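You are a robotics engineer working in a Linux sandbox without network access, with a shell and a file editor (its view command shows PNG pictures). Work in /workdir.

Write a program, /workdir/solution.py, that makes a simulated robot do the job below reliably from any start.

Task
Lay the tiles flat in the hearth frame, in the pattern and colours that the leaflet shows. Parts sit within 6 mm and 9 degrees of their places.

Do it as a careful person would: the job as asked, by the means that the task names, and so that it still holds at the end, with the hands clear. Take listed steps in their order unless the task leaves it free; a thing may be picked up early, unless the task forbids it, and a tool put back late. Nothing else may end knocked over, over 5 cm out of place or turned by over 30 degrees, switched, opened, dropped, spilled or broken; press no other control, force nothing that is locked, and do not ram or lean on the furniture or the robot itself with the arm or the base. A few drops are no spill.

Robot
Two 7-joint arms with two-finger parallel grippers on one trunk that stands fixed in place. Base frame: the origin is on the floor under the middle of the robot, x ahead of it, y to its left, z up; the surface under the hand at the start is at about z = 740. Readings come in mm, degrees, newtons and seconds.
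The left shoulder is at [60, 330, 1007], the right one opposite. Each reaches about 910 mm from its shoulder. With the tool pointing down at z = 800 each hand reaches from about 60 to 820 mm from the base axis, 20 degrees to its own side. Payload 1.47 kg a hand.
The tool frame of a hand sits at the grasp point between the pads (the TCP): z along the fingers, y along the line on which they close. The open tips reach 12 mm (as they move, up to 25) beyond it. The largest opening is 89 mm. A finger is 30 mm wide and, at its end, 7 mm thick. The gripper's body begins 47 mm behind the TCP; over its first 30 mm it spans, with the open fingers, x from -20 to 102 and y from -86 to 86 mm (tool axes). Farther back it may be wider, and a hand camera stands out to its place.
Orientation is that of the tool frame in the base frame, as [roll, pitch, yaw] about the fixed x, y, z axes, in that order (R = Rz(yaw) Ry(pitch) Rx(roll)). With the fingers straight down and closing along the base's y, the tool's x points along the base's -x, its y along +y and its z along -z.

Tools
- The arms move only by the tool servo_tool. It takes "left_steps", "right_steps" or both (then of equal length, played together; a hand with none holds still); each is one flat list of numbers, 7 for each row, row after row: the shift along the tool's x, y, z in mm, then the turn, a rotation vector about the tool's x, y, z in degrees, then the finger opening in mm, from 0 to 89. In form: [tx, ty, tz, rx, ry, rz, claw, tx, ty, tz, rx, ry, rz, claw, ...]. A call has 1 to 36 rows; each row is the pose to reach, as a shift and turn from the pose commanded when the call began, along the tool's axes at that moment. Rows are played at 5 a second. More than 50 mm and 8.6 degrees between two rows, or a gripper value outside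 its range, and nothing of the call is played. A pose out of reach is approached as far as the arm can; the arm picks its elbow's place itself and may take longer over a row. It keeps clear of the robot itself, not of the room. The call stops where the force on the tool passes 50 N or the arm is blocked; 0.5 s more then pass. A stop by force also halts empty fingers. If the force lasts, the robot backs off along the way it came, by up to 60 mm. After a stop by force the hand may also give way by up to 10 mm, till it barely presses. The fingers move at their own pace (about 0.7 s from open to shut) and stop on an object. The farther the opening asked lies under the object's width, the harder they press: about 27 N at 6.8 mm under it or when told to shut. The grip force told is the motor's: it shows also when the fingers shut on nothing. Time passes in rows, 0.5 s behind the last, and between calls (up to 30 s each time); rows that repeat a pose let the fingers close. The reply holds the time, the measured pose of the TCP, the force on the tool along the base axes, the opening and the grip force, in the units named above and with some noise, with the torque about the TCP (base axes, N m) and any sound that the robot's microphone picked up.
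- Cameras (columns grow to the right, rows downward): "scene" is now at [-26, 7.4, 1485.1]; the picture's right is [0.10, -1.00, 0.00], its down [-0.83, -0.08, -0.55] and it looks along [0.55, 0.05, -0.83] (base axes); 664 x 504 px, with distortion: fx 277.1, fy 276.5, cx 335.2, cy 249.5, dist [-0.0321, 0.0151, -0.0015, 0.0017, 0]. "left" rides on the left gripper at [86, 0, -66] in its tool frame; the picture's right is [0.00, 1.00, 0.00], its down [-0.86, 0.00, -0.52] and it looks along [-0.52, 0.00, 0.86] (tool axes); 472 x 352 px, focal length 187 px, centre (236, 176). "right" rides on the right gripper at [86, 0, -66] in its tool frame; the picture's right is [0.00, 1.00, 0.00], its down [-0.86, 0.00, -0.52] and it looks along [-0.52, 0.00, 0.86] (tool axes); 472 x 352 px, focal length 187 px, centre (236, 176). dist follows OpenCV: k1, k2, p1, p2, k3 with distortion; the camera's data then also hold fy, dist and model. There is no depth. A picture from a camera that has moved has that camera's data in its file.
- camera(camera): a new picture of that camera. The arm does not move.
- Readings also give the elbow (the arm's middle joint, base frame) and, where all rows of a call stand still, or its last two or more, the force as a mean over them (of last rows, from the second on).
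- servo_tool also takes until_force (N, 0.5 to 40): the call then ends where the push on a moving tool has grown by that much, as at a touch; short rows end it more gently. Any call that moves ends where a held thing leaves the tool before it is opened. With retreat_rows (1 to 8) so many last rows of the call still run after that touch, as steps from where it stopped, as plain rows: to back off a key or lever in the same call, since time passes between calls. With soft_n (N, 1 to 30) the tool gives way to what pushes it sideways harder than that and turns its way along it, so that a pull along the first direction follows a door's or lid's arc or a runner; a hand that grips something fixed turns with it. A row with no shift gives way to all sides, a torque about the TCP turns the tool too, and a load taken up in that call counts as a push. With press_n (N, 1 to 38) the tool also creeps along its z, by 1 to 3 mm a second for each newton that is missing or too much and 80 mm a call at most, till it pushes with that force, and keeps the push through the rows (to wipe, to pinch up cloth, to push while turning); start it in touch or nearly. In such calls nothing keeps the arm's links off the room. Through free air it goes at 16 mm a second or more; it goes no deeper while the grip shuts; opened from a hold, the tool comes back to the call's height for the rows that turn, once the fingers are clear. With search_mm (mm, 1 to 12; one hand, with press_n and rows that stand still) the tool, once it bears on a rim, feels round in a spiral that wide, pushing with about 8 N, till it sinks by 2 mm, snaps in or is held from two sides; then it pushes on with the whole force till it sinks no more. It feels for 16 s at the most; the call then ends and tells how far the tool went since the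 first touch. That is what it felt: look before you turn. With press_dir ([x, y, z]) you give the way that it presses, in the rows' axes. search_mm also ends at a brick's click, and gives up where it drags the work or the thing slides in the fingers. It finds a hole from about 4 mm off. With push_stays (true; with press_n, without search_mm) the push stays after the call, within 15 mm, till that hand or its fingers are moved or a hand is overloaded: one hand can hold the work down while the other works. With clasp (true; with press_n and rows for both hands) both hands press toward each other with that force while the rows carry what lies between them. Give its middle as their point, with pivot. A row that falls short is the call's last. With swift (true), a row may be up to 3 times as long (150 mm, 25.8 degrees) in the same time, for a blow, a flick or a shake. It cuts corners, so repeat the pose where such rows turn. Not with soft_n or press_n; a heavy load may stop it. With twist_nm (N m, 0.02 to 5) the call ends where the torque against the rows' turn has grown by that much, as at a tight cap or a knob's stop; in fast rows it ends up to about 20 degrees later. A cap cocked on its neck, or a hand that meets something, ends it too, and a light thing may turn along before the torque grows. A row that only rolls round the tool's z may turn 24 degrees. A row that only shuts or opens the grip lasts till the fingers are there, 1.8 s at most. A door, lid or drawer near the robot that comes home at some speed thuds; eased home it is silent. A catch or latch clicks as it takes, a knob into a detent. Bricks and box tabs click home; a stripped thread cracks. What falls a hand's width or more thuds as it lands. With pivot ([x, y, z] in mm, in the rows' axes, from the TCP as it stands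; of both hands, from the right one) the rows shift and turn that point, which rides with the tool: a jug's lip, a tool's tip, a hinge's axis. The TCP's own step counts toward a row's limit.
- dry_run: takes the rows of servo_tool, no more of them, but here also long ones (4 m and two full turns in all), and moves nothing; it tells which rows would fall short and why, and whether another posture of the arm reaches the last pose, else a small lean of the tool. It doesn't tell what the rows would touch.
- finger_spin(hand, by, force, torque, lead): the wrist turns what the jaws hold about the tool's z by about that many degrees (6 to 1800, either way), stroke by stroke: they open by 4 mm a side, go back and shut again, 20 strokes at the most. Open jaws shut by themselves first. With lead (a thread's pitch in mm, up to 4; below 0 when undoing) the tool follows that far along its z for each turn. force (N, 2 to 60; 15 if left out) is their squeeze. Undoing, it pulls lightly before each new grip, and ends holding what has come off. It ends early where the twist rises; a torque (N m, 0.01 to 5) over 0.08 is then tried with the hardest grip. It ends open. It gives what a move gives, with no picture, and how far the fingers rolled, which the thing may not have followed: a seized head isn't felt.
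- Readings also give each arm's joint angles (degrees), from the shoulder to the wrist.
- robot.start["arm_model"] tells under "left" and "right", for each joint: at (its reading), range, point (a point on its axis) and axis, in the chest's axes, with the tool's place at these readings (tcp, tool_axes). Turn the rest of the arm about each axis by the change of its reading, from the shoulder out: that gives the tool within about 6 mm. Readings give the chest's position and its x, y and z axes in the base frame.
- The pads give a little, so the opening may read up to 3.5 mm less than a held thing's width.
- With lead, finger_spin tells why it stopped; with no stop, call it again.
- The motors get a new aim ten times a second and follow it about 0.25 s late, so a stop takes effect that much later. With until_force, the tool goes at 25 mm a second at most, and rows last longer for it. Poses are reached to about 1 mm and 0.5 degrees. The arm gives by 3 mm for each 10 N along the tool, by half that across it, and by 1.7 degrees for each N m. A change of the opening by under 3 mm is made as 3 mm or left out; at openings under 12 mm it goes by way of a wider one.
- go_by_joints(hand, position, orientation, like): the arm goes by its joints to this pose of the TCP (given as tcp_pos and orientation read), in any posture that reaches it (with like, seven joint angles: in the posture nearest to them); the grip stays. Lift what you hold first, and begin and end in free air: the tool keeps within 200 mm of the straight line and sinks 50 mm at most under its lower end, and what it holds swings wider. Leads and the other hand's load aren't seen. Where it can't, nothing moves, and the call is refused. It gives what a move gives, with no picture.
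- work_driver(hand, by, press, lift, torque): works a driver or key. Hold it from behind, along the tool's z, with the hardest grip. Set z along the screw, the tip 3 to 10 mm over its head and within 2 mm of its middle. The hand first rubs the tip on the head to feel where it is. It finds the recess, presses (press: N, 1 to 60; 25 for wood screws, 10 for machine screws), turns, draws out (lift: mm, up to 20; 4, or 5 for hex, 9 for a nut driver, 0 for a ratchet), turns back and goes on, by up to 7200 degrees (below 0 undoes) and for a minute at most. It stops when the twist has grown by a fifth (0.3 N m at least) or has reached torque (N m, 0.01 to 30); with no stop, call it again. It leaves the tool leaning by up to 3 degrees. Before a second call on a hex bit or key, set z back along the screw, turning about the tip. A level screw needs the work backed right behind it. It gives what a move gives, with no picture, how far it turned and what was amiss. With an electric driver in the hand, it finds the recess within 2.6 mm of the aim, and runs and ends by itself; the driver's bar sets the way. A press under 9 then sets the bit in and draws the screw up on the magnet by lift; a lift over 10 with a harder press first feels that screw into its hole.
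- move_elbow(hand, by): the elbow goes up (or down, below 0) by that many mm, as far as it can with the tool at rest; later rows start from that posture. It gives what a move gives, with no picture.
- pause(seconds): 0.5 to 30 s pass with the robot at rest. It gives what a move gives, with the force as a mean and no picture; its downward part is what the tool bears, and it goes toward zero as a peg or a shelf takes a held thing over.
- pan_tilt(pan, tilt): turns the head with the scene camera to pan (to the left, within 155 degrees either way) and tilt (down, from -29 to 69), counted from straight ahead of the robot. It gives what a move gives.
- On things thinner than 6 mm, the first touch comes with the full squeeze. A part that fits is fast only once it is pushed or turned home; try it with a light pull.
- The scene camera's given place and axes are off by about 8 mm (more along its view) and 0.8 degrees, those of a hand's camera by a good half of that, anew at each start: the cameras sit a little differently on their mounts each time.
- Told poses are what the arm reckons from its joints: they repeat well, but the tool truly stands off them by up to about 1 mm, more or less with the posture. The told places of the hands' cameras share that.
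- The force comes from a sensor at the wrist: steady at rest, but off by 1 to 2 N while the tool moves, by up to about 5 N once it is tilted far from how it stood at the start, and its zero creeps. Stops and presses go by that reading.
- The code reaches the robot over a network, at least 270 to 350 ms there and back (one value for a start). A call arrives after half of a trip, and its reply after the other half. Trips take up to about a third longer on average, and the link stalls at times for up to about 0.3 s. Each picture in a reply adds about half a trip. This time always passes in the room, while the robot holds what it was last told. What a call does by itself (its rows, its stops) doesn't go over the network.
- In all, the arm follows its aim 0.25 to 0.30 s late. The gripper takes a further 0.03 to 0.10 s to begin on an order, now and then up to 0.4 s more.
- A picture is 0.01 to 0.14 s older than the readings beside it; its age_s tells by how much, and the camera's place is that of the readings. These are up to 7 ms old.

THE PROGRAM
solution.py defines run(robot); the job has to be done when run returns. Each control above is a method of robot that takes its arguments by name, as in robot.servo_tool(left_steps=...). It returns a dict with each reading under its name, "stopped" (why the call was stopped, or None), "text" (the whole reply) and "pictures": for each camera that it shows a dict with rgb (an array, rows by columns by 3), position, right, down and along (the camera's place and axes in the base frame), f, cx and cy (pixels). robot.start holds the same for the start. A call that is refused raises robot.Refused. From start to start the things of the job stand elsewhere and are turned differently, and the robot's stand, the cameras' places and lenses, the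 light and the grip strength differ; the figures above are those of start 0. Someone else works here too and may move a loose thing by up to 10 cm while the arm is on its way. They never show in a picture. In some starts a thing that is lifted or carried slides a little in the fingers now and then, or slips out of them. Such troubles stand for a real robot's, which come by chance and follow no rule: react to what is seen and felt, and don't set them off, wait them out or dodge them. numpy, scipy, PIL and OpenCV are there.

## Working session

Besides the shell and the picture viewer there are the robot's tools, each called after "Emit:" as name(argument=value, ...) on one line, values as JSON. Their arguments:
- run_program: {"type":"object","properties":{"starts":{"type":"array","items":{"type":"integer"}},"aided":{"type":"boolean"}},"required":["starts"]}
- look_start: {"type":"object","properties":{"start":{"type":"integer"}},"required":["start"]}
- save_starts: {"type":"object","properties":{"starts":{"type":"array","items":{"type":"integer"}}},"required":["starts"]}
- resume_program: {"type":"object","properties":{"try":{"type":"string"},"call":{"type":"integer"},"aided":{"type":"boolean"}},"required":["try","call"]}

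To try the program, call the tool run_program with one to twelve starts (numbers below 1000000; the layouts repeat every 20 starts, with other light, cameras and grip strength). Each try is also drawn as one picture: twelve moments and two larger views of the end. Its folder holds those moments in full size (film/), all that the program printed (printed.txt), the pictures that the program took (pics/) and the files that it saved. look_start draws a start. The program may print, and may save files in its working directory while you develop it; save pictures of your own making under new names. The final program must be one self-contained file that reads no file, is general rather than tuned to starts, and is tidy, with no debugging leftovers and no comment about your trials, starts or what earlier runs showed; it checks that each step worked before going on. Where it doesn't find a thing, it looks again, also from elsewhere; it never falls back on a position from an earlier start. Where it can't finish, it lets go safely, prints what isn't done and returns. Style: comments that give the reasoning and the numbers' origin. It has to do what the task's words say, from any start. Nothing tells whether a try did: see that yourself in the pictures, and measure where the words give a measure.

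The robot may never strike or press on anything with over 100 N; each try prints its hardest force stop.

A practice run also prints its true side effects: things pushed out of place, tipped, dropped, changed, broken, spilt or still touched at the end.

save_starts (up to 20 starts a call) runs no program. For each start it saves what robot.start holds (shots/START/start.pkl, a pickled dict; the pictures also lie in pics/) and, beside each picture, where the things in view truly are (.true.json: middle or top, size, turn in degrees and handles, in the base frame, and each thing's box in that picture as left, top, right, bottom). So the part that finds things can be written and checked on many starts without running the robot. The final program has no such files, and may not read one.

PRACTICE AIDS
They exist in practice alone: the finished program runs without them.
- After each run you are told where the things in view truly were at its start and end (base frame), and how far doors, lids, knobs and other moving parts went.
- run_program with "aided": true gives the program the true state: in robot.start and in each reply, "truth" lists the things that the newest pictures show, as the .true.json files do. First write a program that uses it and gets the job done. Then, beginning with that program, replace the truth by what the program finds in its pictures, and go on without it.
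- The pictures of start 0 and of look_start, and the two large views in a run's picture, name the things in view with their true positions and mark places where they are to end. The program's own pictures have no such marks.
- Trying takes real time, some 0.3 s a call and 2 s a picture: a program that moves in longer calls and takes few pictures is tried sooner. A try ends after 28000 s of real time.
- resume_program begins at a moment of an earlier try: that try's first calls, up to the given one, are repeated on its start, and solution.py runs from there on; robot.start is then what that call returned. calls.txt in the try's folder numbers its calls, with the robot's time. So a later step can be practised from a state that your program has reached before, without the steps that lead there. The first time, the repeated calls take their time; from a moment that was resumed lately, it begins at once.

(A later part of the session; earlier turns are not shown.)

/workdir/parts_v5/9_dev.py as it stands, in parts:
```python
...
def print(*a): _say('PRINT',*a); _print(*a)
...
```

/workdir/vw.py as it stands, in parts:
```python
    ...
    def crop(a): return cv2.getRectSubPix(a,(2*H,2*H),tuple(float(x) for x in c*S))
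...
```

Emit:
run_program(starts=[1000,1001,1002,1003,1004,1005,1006,1007,1008,1009,1010,1011])

```text
start 1000: the program ran to its end; ended at 736 s after 365 calls; force stops 0; side effects: none; picture: runs/021_start1000/film.png
truly, at the start (base frame, mm): square tile middle [349.0, -93.0, 758.0], turned -5.0 degrees; oblong tile middle [533.0, 209.0, 758.0], turned -109.0 degrees; triangle tile middle [463.0, -164.0, 758.0], turned -85.0 degrees; square tile middle [348.0, -240.0, 758.0], turned 121.0 degrees; oblong tile middle [465.0, 175.0, 758.0], turned -85.0 degrees; triangle tile middle [463.0, -239.0, 758.0], turned -92.0 degrees; square tile middle [535.0, -163.0, 758.0], turned -85.0 degrees; oblong tile middle [617.0, 269.0, 756.0], turned -80.0 degrees; triangle tile middle [639.0, -170.0, 758.0], turned 171.0 degrees; square tile middle [350.0, -172.0, 758.0], turned -129.0 degrees; oblong tile middle [652.0, 151.0, 758.0], turned 61.0 degrees; triangle tile middle [608.0, -239.0, 758.0], turned -94.0 degrees; centre tile middle [650.0, -60.0, 758.0], turned -90.0 degrees; hearth frame middle [490.0, -10.0, 761.0], turned -90.0 degrees; tiling board middle [625.0, -10.0, 746.0], turned -90.0 degrees; spare tile middle [650.0, 40.0, 758.0], turned -86.0 degrees
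truly, at the end (base frame, mm): square tile middle [428.0, -71.0, 771.0], turned 0.0 degrees; oblong tile middle [552.0, -11.0, 771.0], turned -90.0 degrees; triangle tile middle [512.0, -32.0, 771.0], turned -90.0 degrees; square tile middle [429.0, 52.0, 771.0], turned 90.0 degrees; oblong tile middle [429.0, -10.0, 771.0], turned -91.0 degrees; triangle tile middle [512.0, 13.0, 771.0], turned 0.0 degrees; square tile middle [551.0, -72.0, 771.0], turned -90.0 degrees; oblong tile middle [490.0, -71.0, 771.0], turned -180.0 degrees; triangle tile middle [468.0, -32.0, 771.0], turned -179.0 degrees; square tile middle [551.0, 52.0, 771.0], turned -180.0 degrees; oblong tile middle [489.0, 52.0, 771.0], turned 0.0 degrees; triangle tile middle [468.0, 13.0, 771.0], turned 90.0 degrees; centre tile middle [490.0, -10.0, 771.0], turned -44.0 degrees; orange t-shirt middle [507.0, 437.0, 788.0], its own corners (two of the hem, then the upper outer ends) [[516.0, 343.0, 747.0], [489.0, 447.0, 746.0], [637.0, 356.0, 756.0], [448.0, 368.0, 745.0]], the middle of its top edge [540.0, 547.0, 749.0], 12% lying open; laundry tote middle [530.0, 445.0, 782.0], turned -90.0 degrees; folded orange t-shirt middle [551.0, -457.0, 769.0], turned -89.0 degrees
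The leaflet shows a blue centre.
All 13 tiles lie in their places.

start 1001: the program ran to its end; ended at 769 s after 371 calls; force stops 0; side effects: none; picture: runs/021_start1001/film.png
truly, at the start (base frame, mm): square tile middle [300.0, -37.0, 758.0], turned -74.0 degrees; oblong tile middle [322.0, 291.0, 758.0], turned 119.0 degrees; triangle tile middle [413.0, -64.0, 758.0], turned -85.0 degrees; square tile middle [340.0, -138.0, 758.0], turned -94.0 degrees; oblong tile middle [396.0, 245.0, 758.0], turned -85.0 degrees; triangle tile middle [589.0, 33.0, 758.0], turned 111.0 degrees; square tile middle [581.0, 242.0, 758.0], turned -44.0 degrees; oblong tile middle [444.0, 351.0, 758.0], turned -95.0 degrees; triangle tile middle [293.0, 89.0, 758.0], turned -39.0 degrees; square tile middle [401.0, -133.0, 758.0], turned -25.0 degrees; oblong tile middle [546.0, 366.0, 757.0], turned 41.0 degrees; triangle tile middle [541.0, -122.0, 758.0], turned 151.0 degrees; centre tile middle [600.0, -45.0, 758.0], turned -142.0 degrees; hearth frame middle [440.0, 90.0, 761.0], turned -90.0 degrees; spare tile middle [600.0, 140.0, 758.0], turned -86.0 degrees; tiling board middle [575.0, 90.0, 746.0], turned -90.0 degrees
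truly, at the end (base frame, mm): square tile middle [379.0, 28.0, 771.0], turned -90.0 degrees; oblong tile middle [502.0, 89.0, 771.0], turned 90.0 degrees; triangle tile middle [463.0, 68.0, 771.0], turned -89.0 degrees; square tile middle [501.0, 28.0, 771.0], turned -90.0 degrees; oblong tile middle [379.0, 89.0, 771.0], turned -91.0 degrees; triangle tile middle [419.0, 113.0, 771.0], turned 91.0 degrees; square tile middle [501.0, 151.0, 771.0], turned -89.0 degrees; oblong tile middle [441.0, 152.0, 771.0], turned 0.0 degrees; triangle tile middle [417.0, 67.0, 771.0], turned 179.0 degrees; square tile middle [378.0, 152.0, 771.0], turned 0.0 degrees; oblong tile middle [440.0, 28.0, 771.0], turned 0.0 degrees; triangle tile middle [462.0, 113.0, 771.0], turned 0.0 degrees; centre tile middle [439.0, 89.0, 771.0], turned -135.0 degrees; orange t-shirt middle [458.0, 537.0, 788.0], its own corners (two of the hem, then the upper outer ends) [[466.0, 443.0, 747.0], [439.0, 547.0, 746.0], [587.0, 456.0, 756.0], [398.0, 468.0, 745.0]], the middle of its top edge [490.0, 647.0, 749.0], 12% lying open; laundry tote middle [480.0, 545.0, 782.0], turned -90.0 degrees; folded orange t-shirt middle [501.0, -357.0, 769.0], turned -89.0 degrees
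The leaflet shows a blue centre.
All 13 tiles lie in their places.

start 1002: the program ran to its end; ended at 764 s after 365 calls; force stops 0; side effects: none; picture: runs/021_start1002/film.png
truly, at the start (base frame, mm): square tile middle [283.0, -7.0, 758.0], turned -96.0 degrees; oblong tile middle [276.0, 309.0, 758.0], turned 72.0 degrees; triangle tile middle [363.0, -14.0, 758.0], turned -85.0 degrees; square tile middle [267.0, -71.0, 758.0], turned -16.0 degrees; oblong tile middle [458.0, 314.0, 758.0], turned 97.0 degrees; triangle tile middle [237.0, 56.0, 758.0], turned -9.0 degrees; square tile middle [435.0, -13.0, 758.0], turned -85.0 degrees; oblong tile middle [536.0, 420.0, 756.0], turned 46.0 degrees; triangle tile middle [571.0, 7.0, 758.0], turned 92.0 degrees; square tile middle [435.0, -88.0, 758.0], turned -92.0 degrees; oblong tile middle [562.0, 333.0, 758.0], turned 167.0 degrees; triangle tile middle [508.0, -89.0, 758.0], turned -94.0 degrees; centre tile middle [557.0, 107.0, 758.0], turned -69.0 degrees; folded orange t-shirt middle [451.0, -307.0, 769.0], turned -89.0 degrees; folded orange t-shirt middle [457.0, -303.0, 749.0], turned -91.0 degrees; hearth frame middle [390.0, 140.0, 761.0], turned -90.0 degrees
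truly, at the end (base frame, mm): square tile middle [328.0, 79.0, 771.0], turned -90.0 degrees; oblong tile middle [391.0, 202.0, 771.0], turned 0.0 degrees; triangle tile middle [413.0, 119.0, 771.0], turned -89.0 degrees; square tile middle [328.0, 201.0, 771.0], turned 0.0 degrees; oblong tile middle [452.0, 140.0, 771.0], turned 90.0 degrees; triangle tile middle [413.0, 162.0, 771.0], turned -1.0 degrees; square tile middle [452.0, 78.0, 771.0], turned -90.0 degrees; oblong tile middle [390.0, 79.0, 771.0], turned 0.0 degrees; triangle tile middle [367.0, 163.0, 771.0], turned 91.0 degrees; square tile middle [452.0, 202.0, 771.0], turned 0.0 degrees; oblong tile middle [329.0, 139.0, 771.0], turned 90.0 degrees; triangle tile middle [368.0, 118.0, 771.0], turned -180.0 degrees; centre tile middle [389.0, 139.0, 771.0], turned -45.0 degrees; orange t-shirt middle [408.0, 587.0, 788.0], its own corners (two of the hem, then the upper outer ends) [[416.0, 493.0, 747.0], [389.0, 597.0, 746.0], [537.0, 506.0, 756.0], [348.0, 518.0, 745.0]], the middle of its top edge [440.0, 697.0, 749.0], 12% lying open; laundry tote middle [430.0, 595.0, 782.0], turned -90.0 degrees; folded orange t-shirt middle [451.0, -307.0, 769.0], turned -89.0 degrees
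The leaflet shows a blue centre.
All 13 tiles lie in their places.

start 1003: the program ran to its end; ended at 830 s after 389 calls; force stops 0; side effects: none; picture: runs/021_start1003/film.png
truly, at the start (base frame, mm): square tile middle [345.0, 73.0, 758.0], turned 169.0 degrees; oblong tile middle [384.0, 302.0, 758.0], turned -94.0 degrees; triangle tile middle [463.0, -14.0, 758.0], turned -85.0 degrees; square tile middle [376.0, -19.0, 758.0], turned -29.0 degrees; oblong tile middle [586.0, 275.0, 758.0], turned 6.0 degrees; triangle tile middle [463.0, -89.0, 758.0], turned -92.0 degrees; square tile middle [539.0, -22.0, 758.0], turned -168.0 degrees; oblong tile middle [385.0, 396.0, 758.0], turned -89.0 degrees; triangle tile middle [681.0, -11.0, 758.0], turned -171.0 degrees; square tile middle [535.0, -88.0, 758.0], turned -92.0 degrees; oblong tile middle [634.0, 379.0, 758.0], turned -85.0 degrees; triangle tile middle [608.0, -89.0, 758.0], turned -94.0 degrees; centre tile middle [671.0, 102.0, 758.0], turned 2.0 degrees; hearth frame middle [490.0, 140.0, 761.0], turned -90.0 degrees; folded orange t-shirt middle [551.0, -308.0, 769.0], turned -89.0 degrees; folded orange t-shirt middle [557.0, -303.0, 749.0], turned -91.0 degrees
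truly, at the end (base frame, mm): square tile middle [429.0, 201.0, 771.0], turned -179.0 degrees; oblong tile middle [428.0, 139.0, 771.0], turned -90.0 degrees; triangle tile middle [511.0, 118.0, 771.0], turned -88.0 degrees; square tile middle [428.0, 79.0, 771.0], turned 0.0 degrees; oblong tile middle [491.0, 79.0, 771.0], turned 0.0 degrees; triangle tile middle [467.0, 118.0, 771.0], turned 179.0 degrees; square tile middle [551.0, 78.0, 771.0], turned -180.0 degrees; oblong tile middle [491.0, 202.0, 771.0], turned 0.0 degrees; triangle tile middle [467.0, 162.0, 771.0], turned 89.0 degrees; square tile middle [551.0, 202.0, 771.0], turned 0.0 degrees; oblong tile middle [551.0, 139.0, 771.0], turned -89.0 degrees; triangle tile middle [512.0, 161.0, 771.0], turned 1.0 degrees; centre tile middle [489.0, 142.0, 771.0], turned -45.0 degrees; orange t-shirt middle [508.0, 587.0, 788.0], its own corners (two of the hem, then the upper outer ends) [[516.0, 493.0, 747.0], [489.0, 597.0, 746.0], [637.0, 506.0, 756.0], [448.0, 517.0, 745.0]], the middle of its top edge [540.0, 697.0, 749.0], 12% lying open; laundry tote middle [530.0, 595.0, 782.0], turned -90.0 degrees
The leaflet shows a blue centre.
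Setback: the triangle is not where it was.
All 13 tiles lie in their places.

start 1004: the program ran to its end; ended at 724 s after 361 calls; force stops 0; side effects: none; picture: runs/021_start1004/film.png
truly, at the start (base frame, mm): square tile middle [445.0, 298.0, 758.0], turned 71.0 degrees; oblong tile middle [695.0, 267.0, 758.0], turned 14.0 degrees; triangle tile middle [513.0, -14.0, 758.0], turned -85.0 degrees; square tile middle [397.0, -88.0, 758.0], turned -155.0 degrees; oblong tile middle [453.0, 381.0, 758.0], turned -160.0 degrees; triangle tile middle [513.0, -89.0, 758.0], turned -92.0 degrees; square tile middle [585.0, -13.0, 758.0], turned -85.0 degrees; oblong tile middle [572.0, 319.0, 758.0], turned 81.0 degrees; triangle tile middle [658.0, -14.0, 758.0], turned -87.0 degrees; square tile middle [585.0, -88.0, 758.0], turned -92.0 degrees; oblong tile middle [672.0, 357.0, 758.0], turned 40.0 degrees; triangle tile middle [698.0, -72.0, 758.0], turned -153.0 degrees; centre tile middle [699.0, 75.0, 758.0], turned -55.0 degrees; hearth frame middle [540.0, 140.0, 761.0], turned -90.0 degrees; spare tile middle [700.0, 190.0, 758.0], turned -86.0 degrees; tiling board middle [675.0, 140.0, 746.0], turned -90.0 degrees
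truly, at the end (base frame, mm): square tile middle [478.0, 201.0, 771.0], turned 91.0 degrees; oblong tile middle [540.0, 203.0, 771.0], turned 1.0 degrees; triangle tile middle [518.0, 164.0, 771.0], turned 92.0 degrees; square tile middle [600.0, 204.0, 771.0], turned 90.0 degrees; oblong tile middle [478.0, 141.0, 771.0], turned 91.0 degrees; triangle tile middle [562.0, 164.0, 771.0], turned 1.0 degrees; square tile middle [601.0, 80.0, 771.0], turned -90.0 degrees; oblong tile middle [601.0, 141.0, 771.0], turned 91.0 degrees; triangle tile middle [563.0, 119.0, 771.0], turned -89.0 degrees; square tile middle [479.0, 79.0, 771.0], turned -90.0 degrees; oblong tile middle [542.0, 80.0, 771.0], turned 1.0 degrees; triangle tile middle [518.0, 118.0, 771.0], turned 180.0 degrees; centre tile middle [540.0, 141.0, 771.0], turned -45.0 degrees; orange t-shirt middle [558.0, 586.0, 788.0], its own corners (two of the hem, then the upper outer ends) [[566.0, 493.0, 747.0], [539.0, 597.0, 746.0], [687.0, 506.0, 756.0], [498.0, 517.0, 745.0]], the middle of its top edge [590.0, 697.0, 749.0], 12% lying open; laundry tote middle [580.0, 595.0, 782.0], turned -90.0 degrees
The leaflet shows a blue centre.
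All 13 tiles lie in their places.

start 1005: the program ran to its end; ended at 851 s after 421 calls; force stops 0; side effects: none; picture: runs/021_start1005/film.png
truly, at the start (base frame, mm): square tile middle [501.0, 125.0, 758.0], turned 84.0 degrees; oblong tile middle [365.0, 243.0, 758.0], turned -110.0 degrees; triangle tile middle [463.0, -164.0, 758.0], turned -85.0 degrees; square tile middle [391.0, -219.0, 758.0], turned -9.0 degrees; oblong tile middle [510.0, 274.0, 755.0], turned 103.0 degrees; triangle tile middle [463.0, -239.0, 758.0], turned -92.0 degrees; square tile middle [535.0, -163.0, 758.0], turned -85.0 degrees; oblong tile middle [639.0, 251.0, 758.0], turned -15.0 degrees; triangle tile middle [633.0, -136.0, 758.0], turned -8.0 degrees; square tile middle [535.0, -238.0, 758.0], turned -92.0 degrees; oblong tile middle [641.0, 160.0, 758.0], turned 82.0 degrees; triangle tile middle [635.0, -212.0, 758.0], turned -138.0 degrees; centre tile middle [650.0, -60.0, 758.0], turned -90.0 degrees; folded orange t-shirt middle [551.0, -458.0, 769.0], turned -89.0 degrees; hearth frame middle [490.0, -10.0, 761.0], turned -90.0 degrees; folded orange t-shirt middle [557.0, -453.0, 749.0], turned -91.0 degrees
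truly, at the end (base frame, mm): square tile middle [551.0, 51.0, 771.0], turned 90.0 degrees; oblong tile middle [490.0, -72.0, 771.0], turned 180.0 degrees; triangle tile middle [512.0, -33.0, 771.0], turned -90.0 degrees; square tile middle [428.0, -71.0, 771.0], turned 0.0 degrees; oblong tile middle [428.0, -10.0, 771.0], turned 90.0 degrees; triangle tile middle [468.0, 13.0, 771.0], turned 90.0 degrees; square tile middle [551.0, -71.0, 771.0], turned -91.0 degrees; oblong tile middle [491.0, 51.0, 771.0], turned 0.0 degrees; triangle tile middle [511.0, 12.0, 771.0], turned 2.0 degrees; square tile middle [429.0, 51.0, 771.0], turned -90.0 degrees; oblong tile middle [552.0, -10.0, 771.0], turned 90.0 degrees; triangle tile middle [467.0, -33.0, 771.0], turned -179.0 degrees; centre tile middle [490.0, -10.0, 771.0], turned -45.0 degrees; orange t-shirt middle [508.0, 437.0, 788.0], its own corners (two of the hem, then the upper outer ends) [[516.0, 343.0, 747.0], [489.0, 447.0, 746.0], [637.0, 356.0, 756.0], [448.0, 367.0, 745.0]], the middle of its top edge [540.0, 547.0, 749.0], 12% lying open; laundry tote middle [530.0, 445.0, 782.0], turned -90.0 degrees; folded orange t-shirt middle [551.0, -458.0, 769.0], turned -89.0 degrees
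The leaflet shows a blue centre.
Setback: the fingers missed the square.
All 13 tiles lie in their places.

start 1006: the program ran to its end; ended at 843 s after 410 calls; force stops 0; side effects: none; picture: runs/021_start1006/film.png
truly, at the start (base frame, mm): square tile middle [329.0, 0.0, 758.0], turned -101.0 degrees; oblong tile middle [278.0, 351.0, 758.0], turned -88.0 degrees; triangle tile middle [331.0, -83.0, 758.0], turned 72.0 degrees; square tile middle [248.0, -95.0, 758.0], turned 23.0 degrees; oblong tile middle [365.0, 325.0, 758.0], turned -85.0 degrees; triangle tile middle [251.0, 141.0, 758.0], turned 80.0 degrees; square tile middle [435.0, -13.0, 758.0], turned -85.0 degrees; oblong tile middle [440.0, 325.0, 758.0], turned -92.0 degrees; triangle tile middle [559.0, 8.0, 758.0], turned -134.0 degrees; square tile middle [266.0, -24.0, 758.0], turned 79.0 degrees; oblong tile middle [538.0, 366.0, 758.0], turned -85.0 degrees; triangle tile middle [508.0, -89.0, 758.0], turned -94.0 degrees; centre tile middle [550.0, 90.0, 758.0], turned -90.0 degrees; hearth frame middle [390.0, 140.0, 761.0], turned -90.0 degrees; spare tile middle [550.0, 190.0, 758.0], turned -86.0 degrees; folded orange t-shirt middle [451.0, -307.0, 769.0], turned -89.0 degrees
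truly, at the end (base frame, mm): square tile middle [452.0, 201.0, 771.0], turned -90.0 degrees; oblong tile middle [390.0, 78.0, 771.0], turned 179.0 degrees; triangle tile middle [367.0, 118.0, 771.0], turned 179.0 degrees; square tile middle [450.0, 77.0, 771.0], turned 89.0 degrees; oblong tile middle [329.0, 140.0, 771.0], turned -91.0 degrees; triangle tile middle [368.0, 162.0, 771.0], turned 89.0 degrees; square tile middle [329.0, 202.0, 771.0], turned -91.0 degrees; oblong tile middle [451.0, 138.0, 771.0], turned -91.0 degrees; triangle tile middle [412.0, 117.0, 771.0], turned -92.0 degrees; square tile middle [328.0, 79.0, 771.0], turned 89.0 degrees; oblong tile middle [391.0, 201.0, 771.0], turned -1.0 degrees; triangle tile middle [412.0, 162.0, 771.0], turned -3.0 degrees; centre tile middle [390.0, 139.0, 771.0], turned -137.0 degrees; orange t-shirt middle [408.0, 587.0, 788.0], its own corners (two of the hem, then the upper outer ends) [[416.0, 493.0, 747.0], [389.0, 597.0, 746.0], [537.0, 506.0, 756.0], [348.0, 518.0, 745.0]], the middle of its top edge [440.0, 697.0, 749.0], 12% lying open; laundry tote middle [430.0, 595.0, 782.0], turned -90.0 degrees; folded orange t-shirt middle [451.0, -307.0, 769.0], turned -89.0 degrees
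The leaflet shows a blue centre.
Setback: the square is not where it was.
All 13 tiles lie in their places.

start 1007: the program ran to its end; ended at 853 s after 437 calls; force stops 0; side effects: none; picture: runs/021_start1007/film.png
truly, at the start (base frame, mm): square tile middle [349.0, -64.0, 758.0], turned -64.0 degrees; oblong tile middle [374.0, 336.0, 758.0], turned 29.0 degrees; triangle tile middle [345.0, 84.0, 758.0], turned -75.0 degrees; square tile middle [403.0, -123.0, 758.0], turned -2.0 degrees; oblong tile middle [562.0, 369.0, 755.0], turned 178.0 degrees; triangle tile middle [473.0, -104.0, 758.0], turned 145.0 degrees; square tile middle [538.0, -77.0, 758.0], turned -10.0 degrees; oblong tile middle [481.0, 282.0, 758.0], turned 74.0 degrees; triangle tile middle [608.0, -64.0, 758.0], turned -87.0 degrees; square tile middle [535.0, -138.0, 758.0], turned -92.0 degrees; oblong tile middle [548.0, 243.0, 758.0], turned 95.0 degrees; triangle tile middle [658.0, -148.0, 758.0], turned 81.0 degrees; centre tile middle [637.0, 33.0, 758.0], turned 76.0 degrees; hearth frame middle [490.0, 90.0, 761.0], turned -90.0 degrees; tiling board middle [625.0, 90.0, 746.0], turned -90.0 degrees; spare tile middle [650.0, 140.0, 758.0], turned -86.0 degrees
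truly, at the end (base frame, mm): square tile middle [550.0, 152.0, 771.0], turned -180.0 degrees; oblong tile middle [491.0, 29.0, 771.0], turned 1.0 degrees; triangle tile middle [512.0, 112.0, 771.0], turned 1.0 degrees; square tile middle [429.0, 28.0, 771.0], turned 0.0 degrees; oblong tile middle [490.0, 151.0, 771.0], turned -180.0 degrees; triangle tile middle [468.0, 67.0, 771.0], turned -179.0 degrees; square tile middle [552.0, 29.0, 771.0], turned 0.0 degrees; oblong tile middle [428.0, 89.0, 771.0], turned 90.0 degrees; triangle tile middle [513.0, 68.0, 771.0], turned -89.0 degrees; square tile middle [429.0, 152.0, 771.0], turned -89.0 degrees; oblong tile middle [552.0, 90.0, 771.0], turned 90.0 degrees; triangle tile middle [469.0, 112.0, 771.0], turned 89.0 degrees; centre tile middle [491.0, 89.0, 771.0], turned 46.0 degrees; orange t-shirt middle [508.0, 537.0, 788.0], its own corners (two of the hem, then the upper outer ends) [[516.0, 443.0, 747.0], [489.0, 547.0, 746.0], [637.0, 456.0, 756.0], [448.0, 467.0, 745.0]], the middle of its top edge [540.0, 647.0, 749.0], 12% lying open; laundry tote middle [530.0, 545.0, 782.0], turned -90.0 degrees; folded orange t-shirt middle [551.0, -358.0, 769.0], turned -89.0 degrees
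The leaflet shows a blue centre.
Setback: the right arm fell short of [463. 120. 817.].
All 13 tiles lie in their places.

start 1008: the program ran to its end; ended at 973 s after 441 calls; force stops 0; side effects: none; picture: runs/021_start1008/film.png
truly, at the start (base frame, mm): square tile middle [271.0, -149.0, 758.0], turned -34.0 degrees; oblong tile middle [296.0, 158.0, 758.0], turned 81.0 degrees; triangle tile middle [356.0, -152.0, 758.0], turned 120.0 degrees; square tile middle [290.0, -238.0, 758.0], turned -94.0 degrees; oblong tile middle [361.0, 267.0, 757.0], turned -92.0 degrees; triangle tile middle [363.0, -239.0, 758.0], turned -92.0 degrees; square tile middle [447.0, -147.0, 758.0], turned 93.0 degrees; oblong tile middle [475.0, 266.0, 756.0], turned -11.0 degrees; triangle tile middle [525.0, -178.0, 758.0], turned 124.0 degrees; square tile middle [435.0, -238.0, 758.0], turned -92.0 degrees; oblong tile middle [431.0, 157.0, 758.0], turned 177.0 degrees; triangle tile middle [508.0, -239.0, 758.0], turned -94.0 degrees; centre tile middle [548.0, -107.0, 758.0], turned -84.0 degrees; leaflet middle [714.0, -10.0, 885.0], turned -90.0 degrees; folded orange t-shirt middle [451.0, -457.0, 769.0], turned -89.0 degrees; spare tile middle [550.0, 40.0, 758.0], turned -86.0 degrees
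truly, at the end (base frame, mm): square tile middle [329.0, -72.0, 771.0], turned 0.0 degrees; oblong tile middle [328.0, -11.0, 771.0], turned 90.0 degrees; triangle tile middle [368.0, -33.0, 771.0], turned 180.0 degrees; square tile middle [329.0, 52.0, 771.0], turned -90.0 degrees; oblong tile middle [452.0, -11.0, 771.0], turned -90.0 degrees; triangle tile middle [413.0, -32.0, 771.0], turned -90.0 degrees; square tile middle [451.0, -72.0, 771.0], turned 89.0 degrees; oblong tile middle [390.0, -71.0, 771.0], turned 0.0 degrees; triangle tile middle [368.0, 13.0, 771.0], turned 90.0 degrees; square tile middle [452.0, 51.0, 771.0], turned 0.0 degrees; oblong tile middle [391.0, 52.0, 771.0], turned -180.0 degrees; triangle tile middle [413.0, 13.0, 771.0], turned 1.0 degrees; centre tile middle [389.0, -10.0, 771.0], turned -45.0 degrees; orange t-shirt middle [408.0, 437.0, 788.0], its own corners (two of the hem, then the upper outer ends) [[416.0, 343.0, 747.0], [389.0, 447.0, 746.0], [537.0, 356.0, 756.0], [348.0, 368.0, 745.0]], the middle of its top edge [440.0, 547.0, 749.0], 12% lying open; laundry tote middle [430.0, 445.0, 782.0], turned -90.0 degrees; folded orange t-shirt middle [451.0, -457.0, 769.0], turned -89.0 degrees
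The leaflet shows a blue centre.
Setback: the tile slipped out of the fingers.
Setback: no loose square is in sight.
All 13 tiles lie in their places.

start 1009: the program ran to its end; ended at 748 s after 364 calls; force stops 0; side effects: none; picture: runs/021_start1009/film.png
truly, at the start (base frame, mm): square tile middle [495.0, -119.0, 758.0], turned -94.0 degrees; oblong tile middle [333.0, 309.0, 758.0], turned -29.0 degrees; triangle tile middle [386.0, -55.0, 758.0], turned 32.0 degrees; square tile middle [313.0, -119.0, 758.0], turned 88.0 degrees; oblong tile middle [417.0, 321.0, 758.0], turned 89.0 degrees; triangle tile middle [413.0, -139.0, 758.0], turned -92.0 degrees; square tile middle [627.0, -139.0, 758.0], turned 28.0 degrees; oblong tile middle [506.0, 242.0, 758.0], turned -27.0 degrees; triangle tile middle [558.0, -64.0, 758.0], turned -87.0 degrees; square tile middle [295.0, 68.0, 758.0], turned 76.0 degrees; oblong tile middle [601.0, 282.0, 758.0], turned -75.0 degrees; triangle tile middle [558.0, -139.0, 758.0], turned -94.0 degrees; centre tile middle [612.0, 20.0, 758.0], turned -67.0 degrees; hearth frame middle [440.0, 90.0, 761.0], turned -90.0 degrees; spare tile middle [600.0, 140.0, 758.0], turned -86.0 degrees; tiling board middle [575.0, 90.0, 746.0], turned -90.0 degrees
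truly, at the end (base frame, mm): square tile middle [502.0, 28.0, 771.0], turned -90.0 degrees; oblong tile middle [440.0, 152.0, 771.0], turned 0.0 degrees; triangle tile middle [463.0, 112.0, 771.0], turned 1.0 degrees; square tile middle [379.0, 151.0, 771.0], turned 90.0 degrees; oblong tile middle [378.0, 89.0, 771.0], turned 90.0 degrees; triangle tile middle [417.0, 67.0, 771.0], turned 180.0 degrees; square tile middle [501.0, 150.0, 771.0], turned 89.0 degrees; oblong tile middle [502.0, 90.0, 771.0], turned -90.0 degrees; triangle tile middle [462.0, 67.0, 771.0], turned -92.0 degrees; square tile middle [379.0, 29.0, 771.0], turned 90.0 degrees; oblong tile middle [439.0, 29.0, 771.0], turned 180.0 degrees; triangle tile middle [417.0, 111.0, 771.0], turned 89.0 degrees; centre tile middle [439.0, 89.0, 771.0], turned -45.0 degrees; orange t-shirt middle [458.0, 537.0, 788.0], its own corners (two of the hem, then the upper outer ends) [[466.0, 443.0, 747.0], [439.0, 547.0, 746.0], [587.0, 456.0, 756.0], [398.0, 468.0, 745.0]], the middle of its top edge [490.0, 647.0, 749.0], 12% lying open; laundry tote middle [480.0, 545.0, 782.0], turned -90.0 degrees; folded orange t-shirt middle [501.0, -357.0, 769.0], turned -89.0 degrees
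The leaflet shows a blue centre.
All 13 tiles lie in their places.

start 1010: the program ran to its end; ended at 844 s after 395 calls; force stops 0; side effects: none; picture: runs/021_start1010/film.png
truly, at the start (base frame, mm): square tile middle [339.0, 48.0, 758.0], turned 31.0 degrees; oblong tile middle [379.0, 363.0, 758.0], turned 34.0 degrees; triangle tile middle [413.0, 36.0, 758.0], turned -85.0 degrees; square tile middle [340.0, -38.0, 758.0], turned -94.0 degrees; oblong tile middle [362.0, 472.0, 755.0], turned 24.0 degrees; triangle tile middle [413.0, -39.0, 758.0], turned -92.0 degrees; square tile middle [485.0, 37.0, 758.0], turned -85.0 degrees; oblong tile middle [531.0, 444.0, 758.0], turned 166.0 degrees; triangle tile middle [615.0, 360.0, 758.0], turned 119.0 degrees; square tile middle [485.0, -38.0, 758.0], turned -92.0 degrees; oblong tile middle [298.0, 264.0, 758.0], turned 85.0 degrees; triangle tile middle [558.0, -39.0, 758.0], turned -94.0 degrees; centre tile middle [611.0, 53.0, 758.0], turned 41.0 degrees; hearth frame middle [440.0, 190.0, 761.0], turned -90.0 degrees; tiling board middle [575.0, 190.0, 746.0], turned -90.0 degrees; spare tile middle [600.0, 240.0, 758.0], turned -86.0 degrees
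truly, at the end (base frame, mm): square tile middle [379.0, 128.0, 771.0], turned 0.0 degrees; oblong tile middle [440.0, 252.0, 771.0], turned 0.0 degrees; triangle tile middle [463.0, 167.0, 771.0], turned -89.0 degrees; square tile middle [378.0, 250.0, 771.0], turned -89.0 degrees; oblong tile middle [441.0, 128.0, 771.0], turned 0.0 degrees; triangle tile middle [418.0, 167.0, 771.0], turned -179.0 degrees; square tile middle [502.0, 128.0, 771.0], turned -90.0 degrees; oblong tile middle [502.0, 189.0, 771.0], turned 90.0 degrees; triangle tile middle [419.0, 212.0, 771.0], turned 91.0 degrees; square tile middle [501.0, 251.0, 771.0], turned 0.0 degrees; oblong tile middle [379.0, 190.0, 771.0], turned 90.0 degrees; triangle tile middle [463.0, 212.0, 771.0], turned 1.0 degrees; centre tile middle [439.0, 188.0, 771.0], turned 45.0 degrees; orange t-shirt middle [458.0, 637.0, 788.0], its own corners (two of the hem, then the upper outer ends) [[466.0, 543.0, 747.0], [439.0, 647.0, 746.0], [587.0, 556.0, 756.0], [398.0, 568.0, 745.0]], the middle of its top edge [490.0, 747.0, 749.0], 12% lying open; laundry tote middle [480.0, 645.0, 782.0], turned -90.0 degrees
The leaflet shows a blue centre.
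All 13 tiles lie in their places.

start 1011: the program ran to its end; ended at 821 s after 377 calls; force stops 0; side effects: none; picture: runs/021_start1011/film.png
truly, at the start (base frame, mm): square tile middle [373.0, -58.0, 758.0], turned 130.0 degrees; oblong tile middle [342.0, 260.0, 758.0], turned -118.0 degrees; triangle tile middle [296.0, 43.0, 758.0], turned 25.0 degrees; square tile middle [340.0, -138.0, 758.0], turned -94.0 degrees; oblong tile middle [438.0, 374.0, 755.0], turned 141.0 degrees; triangle tile middle [413.0, -139.0, 758.0], turned -92.0 degrees; square tile middle [485.0, -63.0, 758.0], turned -85.0 degrees; oblong tile middle [597.0, 355.0, 758.0], turned 86.0 degrees; triangle tile middle [604.0, -84.0, 758.0], turned 91.0 degrees; square tile middle [485.0, -138.0, 758.0], turned -92.0 degrees; oblong tile middle [582.0, 246.0, 758.0], turned 143.0 degrees; triangle tile middle [558.0, -139.0, 758.0], turned -94.0 degrees; centre tile middle [600.0, 40.0, 758.0], turned -90.0 degrees; hearth frame middle [440.0, 90.0, 761.0], turned -90.0 degrees; folded orange t-shirt middle [501.0, -357.0, 769.0], turned -89.0 degrees; folded orange t-shirt middle [507.0, -353.0, 749.0], turned -91.0 degrees
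truly, at the end (base frame, mm): square tile middle [379.0, 29.0, 771.0], turned -180.0 degrees; oblong tile middle [441.0, 151.0, 771.0], turned 180.0 degrees; triangle tile middle [464.0, 111.0, 771.0], turned 1.0 degrees; square tile middle [379.0, 151.0, 771.0], turned -90.0 degrees; oblong tile middle [439.0, 29.0, 771.0], turned -180.0 degrees; triangle tile middle [463.0, 68.0, 771.0], turned -90.0 degrees; square tile middle [502.0, 28.0, 771.0], turned -90.0 degrees; oblong tile middle [379.0, 90.0, 771.0], turned 90.0 degrees; triangle tile middle [417.0, 113.0, 771.0], turned 90.0 degrees; square tile middle [501.0, 152.0, 771.0], turned 0.0 degrees; oblong tile middle [502.0, 89.0, 771.0], turned 90.0 degrees; triangle tile middle [418.0, 68.0, 771.0], turned -179.0 degrees; centre tile middle [440.0, 91.0, 771.0], turned -135.0 degrees; orange t-shirt middle [458.0, 537.0, 788.0], its own corners (two of the hem, then the upper outer ends) [[466.0, 443.0, 747.0], [439.0, 547.0, 746.0], [587.0, 456.0, 756.0], [398.0, 468.0, 745.0]], the middle of its top edge [490.0, 647.0, 749.0], 12% lying open; laundry tote middle [480.0, 545.0, 782.0], turned -90.0 degrees; folded orange t-shirt middle [501.0, -357.0, 769.0], turned -89.0 degrees
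The leaflet shows a blue centre.
All 13 tiles lie in their places.
```

```bash
cd /workdir && cat > chk.py <<'E'
import numpy as np,sys
# order of the truth list: (square, oblong, triangle) x4, centre; then x y yaw each; frame middle first
def check(name,fx,fy,s):
    T=np.array(s.split(),float).reshape(13,3); worst=[0,0]; used=set()
    sq=[(x*61.5,y*61.5,0) for x in(1,-1) for y in(1,-1)]
    ob=[(61.5,0,90),(-61.5,0,90),(0,61.5,0),(0,-61.5,0)]
    tr=[(21.2,21.2,0),(-21.2,21.2,90),(-21.2,-21.2,180),(21.2,-21.2,-90)]
    for k,(x,y,a) in enumerate(T):
        P,per=([(0,0,45)],90) if k==12 else ((sq,90),(ob,180),(tr,360))[k%3]
        p=min(P,key=lambda p:np.hypot(x-fx-p[0],y-fy-p[1])); used.add(p)
        worst=np.maximum(worst,[np.hypot(x-fx-p[0],y-fy-p[1]),abs((a-p[2]+per/2)%per-per/2)])
    print(name,'slots',len(used),'worst %.1f mm %.0f deg'%tuple(worst))
for l in open(sys.argv[1]):
    n,fx,fy,s=l.split(None,3); check(n,float(fx),float(fy),s)
E
cat > t21.txt <<'E'
1000 490 -10 428 -71 0 552 -11 -90 512 -32 -90 429 52 90 429 -10 -91 512 13 0 551 -72 -90 490 -71 -180 468 -32 -179 551 52 -180 489 52 0 468 13 90 490 -10 -44
1001 440 90 379 28 -90 502 89 90 463 68 -89 501 28 -90 379 89 -91 419 113 91 501 151 -89 441 152 0 417 67 179 378 152 0 440 28 0 462 113 0 439 89 -135
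1002 390 140 328 79 -90 391 202 0 413 119 -89 328 201 0 452 140 90 413 162 -1 452 78 -90 390 79 0 367 163 91 452 202 0 329 139 90 368 118 -180 389 139 -45
1003 490 140 429 201 -179 428 139 -90 511 118 -88 428 79 0 491 79 0 467 118 179 551 78 -180 491 202 0 467 162 89 551 202 0 551 139 -89 512 161 1 489 142 -45
1004 540 140 478 201 91 540 203 1 518 164 92 600 204 90 478 141 91 562 164 1 601 80 -90 601 141 91 563 119 -89 479 79 -90 542 80 1 518 118 180 540 141 -45
1005 490 -10 551 51 90 490 -72 180 512 -33 -90 428 -71 0 428 -10 90 468 13 90 551 -71 -91 491 51 0 511 12 2 429 51 -90 552 -10 90 467 -33 -179 490 -10 -45
1006 390 140 452 201 -90 390 78 179 367 118 179 450 77 89 329 140 -91 368 162 89 329 202 -91 451 138 -91 412 117 -92 328 79 89 391 201 -1 412 162 -3 390 139 -137
1007 490 90 550 152 -180 491 29 1 512 112 1 429 28 0 490 151 -180 468 67 -179 552 29 0 428 89 90 513 68 -89 429 152 -89 552 90 90 469 112 89 491 89 46
1008 390 -10 329 -72 0 328 -11 90 368 -33 180 329 52 -90 452 -11 -90 413 -32 -90 451 -72 89 390 -71 0 368 13 90 452 51 0 391 52 -180 413 13 1 389 -10 -45
1009 440 90 502 28 -90 440 152 0 463 112 1 379 151 90 378 89 90 417 67 180 501 150 89 502 90 -90 462 67 -92 379 29 90 439 29 180 417 111 89 439 89 -45
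1010 440 190 379 128 0 440 252 0 463 167 -89 378 250 -89 441 128 0 418 167 -179 502 128 -90 502 189 90 419 212 91 501 251 0 379 190 90 463 212 1 439 188 45
1011 440 90 379 29 -180 441 151 180 464 111 1 379 151 -90 439 29 -180 463 68 -90 502 28 -90 379 90 90 417 113 90 501 152 0 502 89 90 418 68 -179 440 91 -135
E
python3 chk.py t21.txt; ls runs/021_start1008 runs/021_start1008/film; grep -c . runs/021_start1008/calls.txt; ls runs/021_start1008/pics/*.png | wc -l; ls runs/021_start1008/pics/*.png | xargs -n1 basename | tr '\n' ' ' | cut -c1-2600; cat runs/021_start1008/printed.txt
python3 - <<'E'
import glob
from PIL import Image
W=Image.new('RGB',(6*260,2*260))
for k,s in enumerate(range(1000,1012)):
    f=sorted(x for x in glob.glob(f'/workdir/runs/021_start{s}/pics/*.png') if 'scene' not in x)[-1]
    W.paste(Image.open(f).convert('RGB').crop((66,0,406,340)).resize((260,260)),((k%6)*260,(k//6)*260))
W.save('/workdir/v/c.png')
E
```

```text
1000 slots 13 worst 2.0 mm 1 deg
1001 slots 13 worst 2.5 mm 1 deg
1002 slots 13 worst 2.5 mm 1 deg
1003 slots 13 worst 2.2 mm 2 deg
1004 slots 13 worst 2.9 mm 2 deg
1005 slots 13 worst 2.5 mm 2 deg
1006 slots 13 worst 2.1 mm 3 deg
1007 slots 13 worst 2.0 mm 1 deg
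1008 slots 13 worst 2.5 mm 1 deg
1009 slots 13 worst 2.5 mm 2 deg
1010 slots 13 worst 2.5 mm 1 deg
1011 slots 13 worst 2.8 mm 1 deg
runs/021_start1008:
calls.txt
film
film.png
pics
printed.txt
solution.py

runs/021_start1008/film:
00_0s.png
01_21s.png
02_61s.png
03_89s.png
04_168s.png
05_214s.png
06_306s.png
07_383s.png
08_531s.png
09_675s.png
10_879s.png
11_973s.png
441
134
000_left.png 000_right.png 000_scene.png 004_scene.png 007_left.png 013_left.png 016_left.png 018_left.png 021_left.png 023_left.png 026_left.png 028_left.png 035_right.png 041_right.png 044_right.png 046_right.png 049_right.png 051_right.png 054_right.png 056_right.png 059_right.png 061_right.png 063_right.png 066_right.png 068_right.png 071_right.png 073_right.png 076_right.png 078_right.png 087_right.png 097_right.png 099_right.png 102_right.png 104_right.png 111_right.png 120_right.png 122_right.png 125_right.png 127_right.png 134_right.png 141_right.png 144_right.png 146_right.png 148_right.png 155_right.png 164_right.png 166_right.png 169_right.png 171_right.png 177_right.png 185_right.png 187_right.png 190_right.png 192_right.png 198_right.png 206_right.png 208_right.png 210_right.png 213_right.png 215_right.png 217_right.png 228_right.png 230_right.png 237_right.png 244_right.png 246_right.png 249_right.png 251_right.png 253_right.png 255_right.png 266_right.png 268_right.png 279_right.png 281_right.png 283_right.png 285_right.png 287_right.png 290_right.png 292_right.png 295_right.png 297_right.png 299_right.png 301_right.png 314_right.png 316_right.png 318_right.png 320_right.png 327_right.png 329_right.png 331_right.png 333_right.png 335_right.png 337_right.png 339_right.png 342_right.png 344_right.png 346_right.png 348_right.png 350_right.png 352_right.png 359_right.png 366_right.png 368_right.png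 370_right.png 372_right.png 379_right.png 386_right.png 388_right.png 390_right.png 392_right.png 398_right.png 406_right.png 408_right.png 410_right.png 412_right.png 419_right.png 426_right.png 428_right.png 431_right.png 433_right.png 439_right.png 447_right.png 449_right.png 457_right.png 459_right.png 461_right.png 463_right.png 469_right.png 476_right.png 479_right.png 481_right.png 483_right.png 485_right.png 487_right.png 
The leaflet shows a blue centre.
Setback: the tile slipped out of the fingers.
Setback: no loose square is in sight.
All 13 tiles lie in their places.
```

View /workdir/runs/021_start1008/film.png

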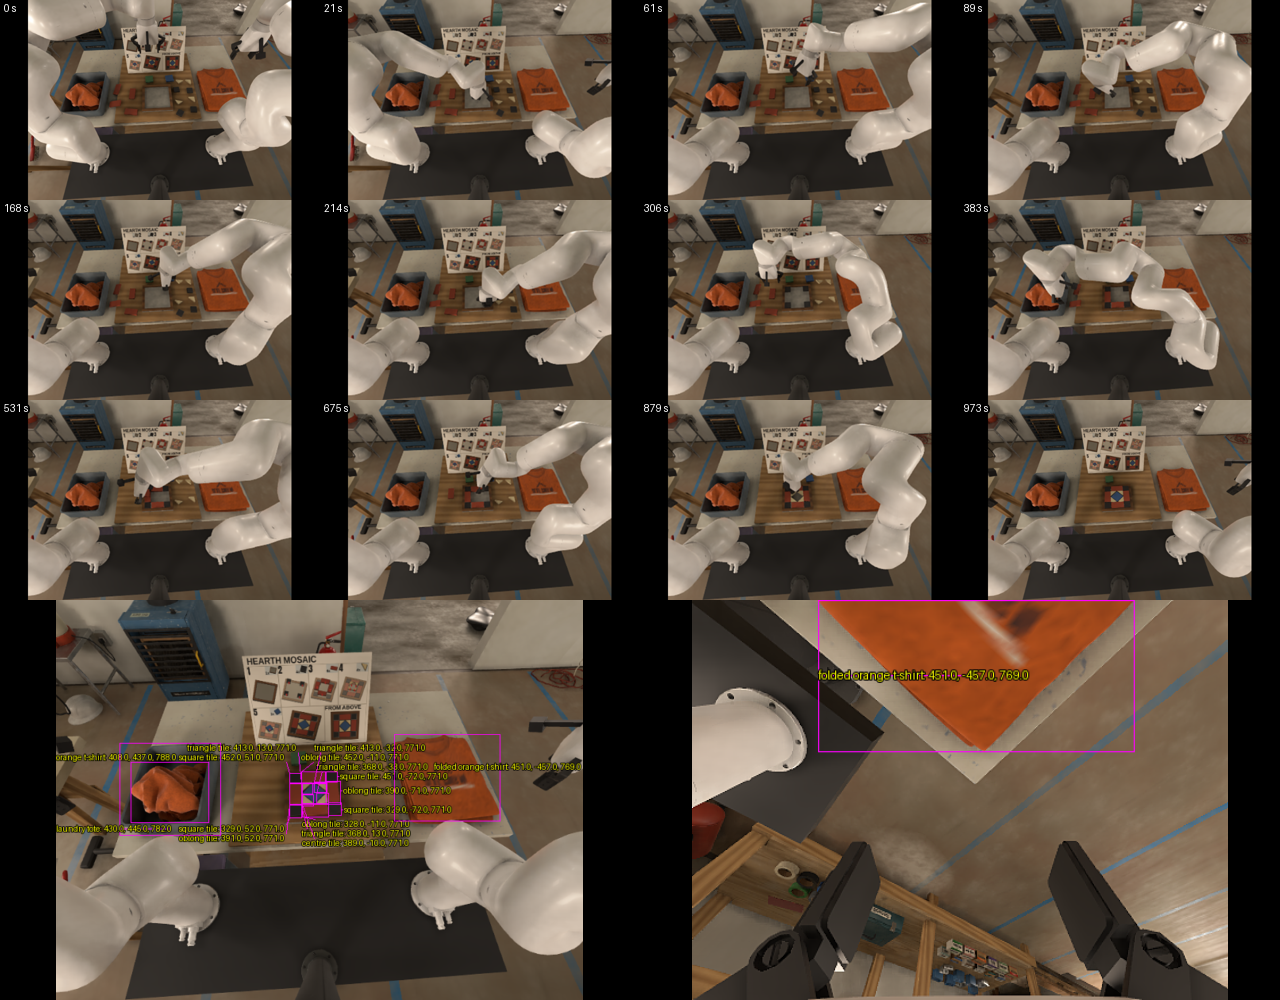

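```bash
cd /workdir && cmp solution.py final.py && wc -l solution.py && cat chk.py && cat t21.txt | head -5 && ls runs | tail -15
```

```text
1596 solution.py
import numpy as np,sys
# order of the truth list: (square, oblong, triangle) x4, centre; then x y yaw each; frame middle first
def check(name,fx,fy,s):
    T=np.array(s.split(),float).reshape(13,3); worst=[0,0]; used=set()
    sq=[(x*61.5,y*61.5,0) for x in(1,-1) for y in(1,-1)]
    ob=[(61.5,0,90),(-61.5,0,90),(0,61.5,0),(0,-61.5,0)]
    tr=[(21.2,21.2,0),(-21.2,21.2,90),(-21.2,-21.2,180),(21.2,-21.2,-90)]
    for k,(x,y,a) in enumerate(T):
        P,per=([(0,0,45)],90) if k==12 else ((sq,90),(ob,180),(tr,360))[k%3]
        p=min(P,key=lambda p:np.hypot(x-fx-p[0],y-fy-p[1])); used.add(p)
        worst=np.maximum(worst,[np.hypot(x-fx-p[0],y-fy-p[1]),abs((a-p[2]+per/2)%per-per/2)])
    print(name,'slots',len(used),'worst %.1f mm %.0f deg'%tuple(worst))
for l in open(sys.argv[1]):
    n,fx,fy,s=l.split(None,3); check(n,float(fx),float(fy),s)
1000 490 -10 428 -71 0 552 -11 -90 512 -32 -90 429 52 90 429 -10 -91 512 13 0 551 -72 -90 490 -71 -180 468 -32 -179 551 52 -180 489 52 0 468 13 90 490 -10 -44
1001 440 90 379 28 -90 502 89 90 463 68 -89 501 28 -90 379 89 -91 419 113 91 501 151 -89 441 152 0 417 67 179 378 152 0 440 28 0 462 113 0 439 89 -135
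1002 390 140 328 79 -90 391 202 0 413 119 -89 328 201 0 452 140 90 413 162 -1 452 78 -90 390 79 0 367 163 91 452 202 0 329 139 90 368 118 -180 389 139 -45
1003 490 140 429 201 -179 428 139 -90 511 118 -88 428 79 0 491 79 0 467 118 179 551 78 -180 491 202 0 467 162 89 551 202 0 551 139 -89 512 161 1 489 142 -45
1004 540 140 478 201 91 540 203 1 518 164 92 600 204 90 478 141 91 562 164 1 601 80 -90 601 141 91 563 119 -89 479 79 -90 542 80 1 518 118 180 540 141 -45
020_start24
020_start28
020_start30
021_start1000
021_start1001
021_start1002
021_start1003
021_start1004
021_start1005
021_start1006
021_start1007
021_start1008
021_start1009
021_start1010
021_start1011
```

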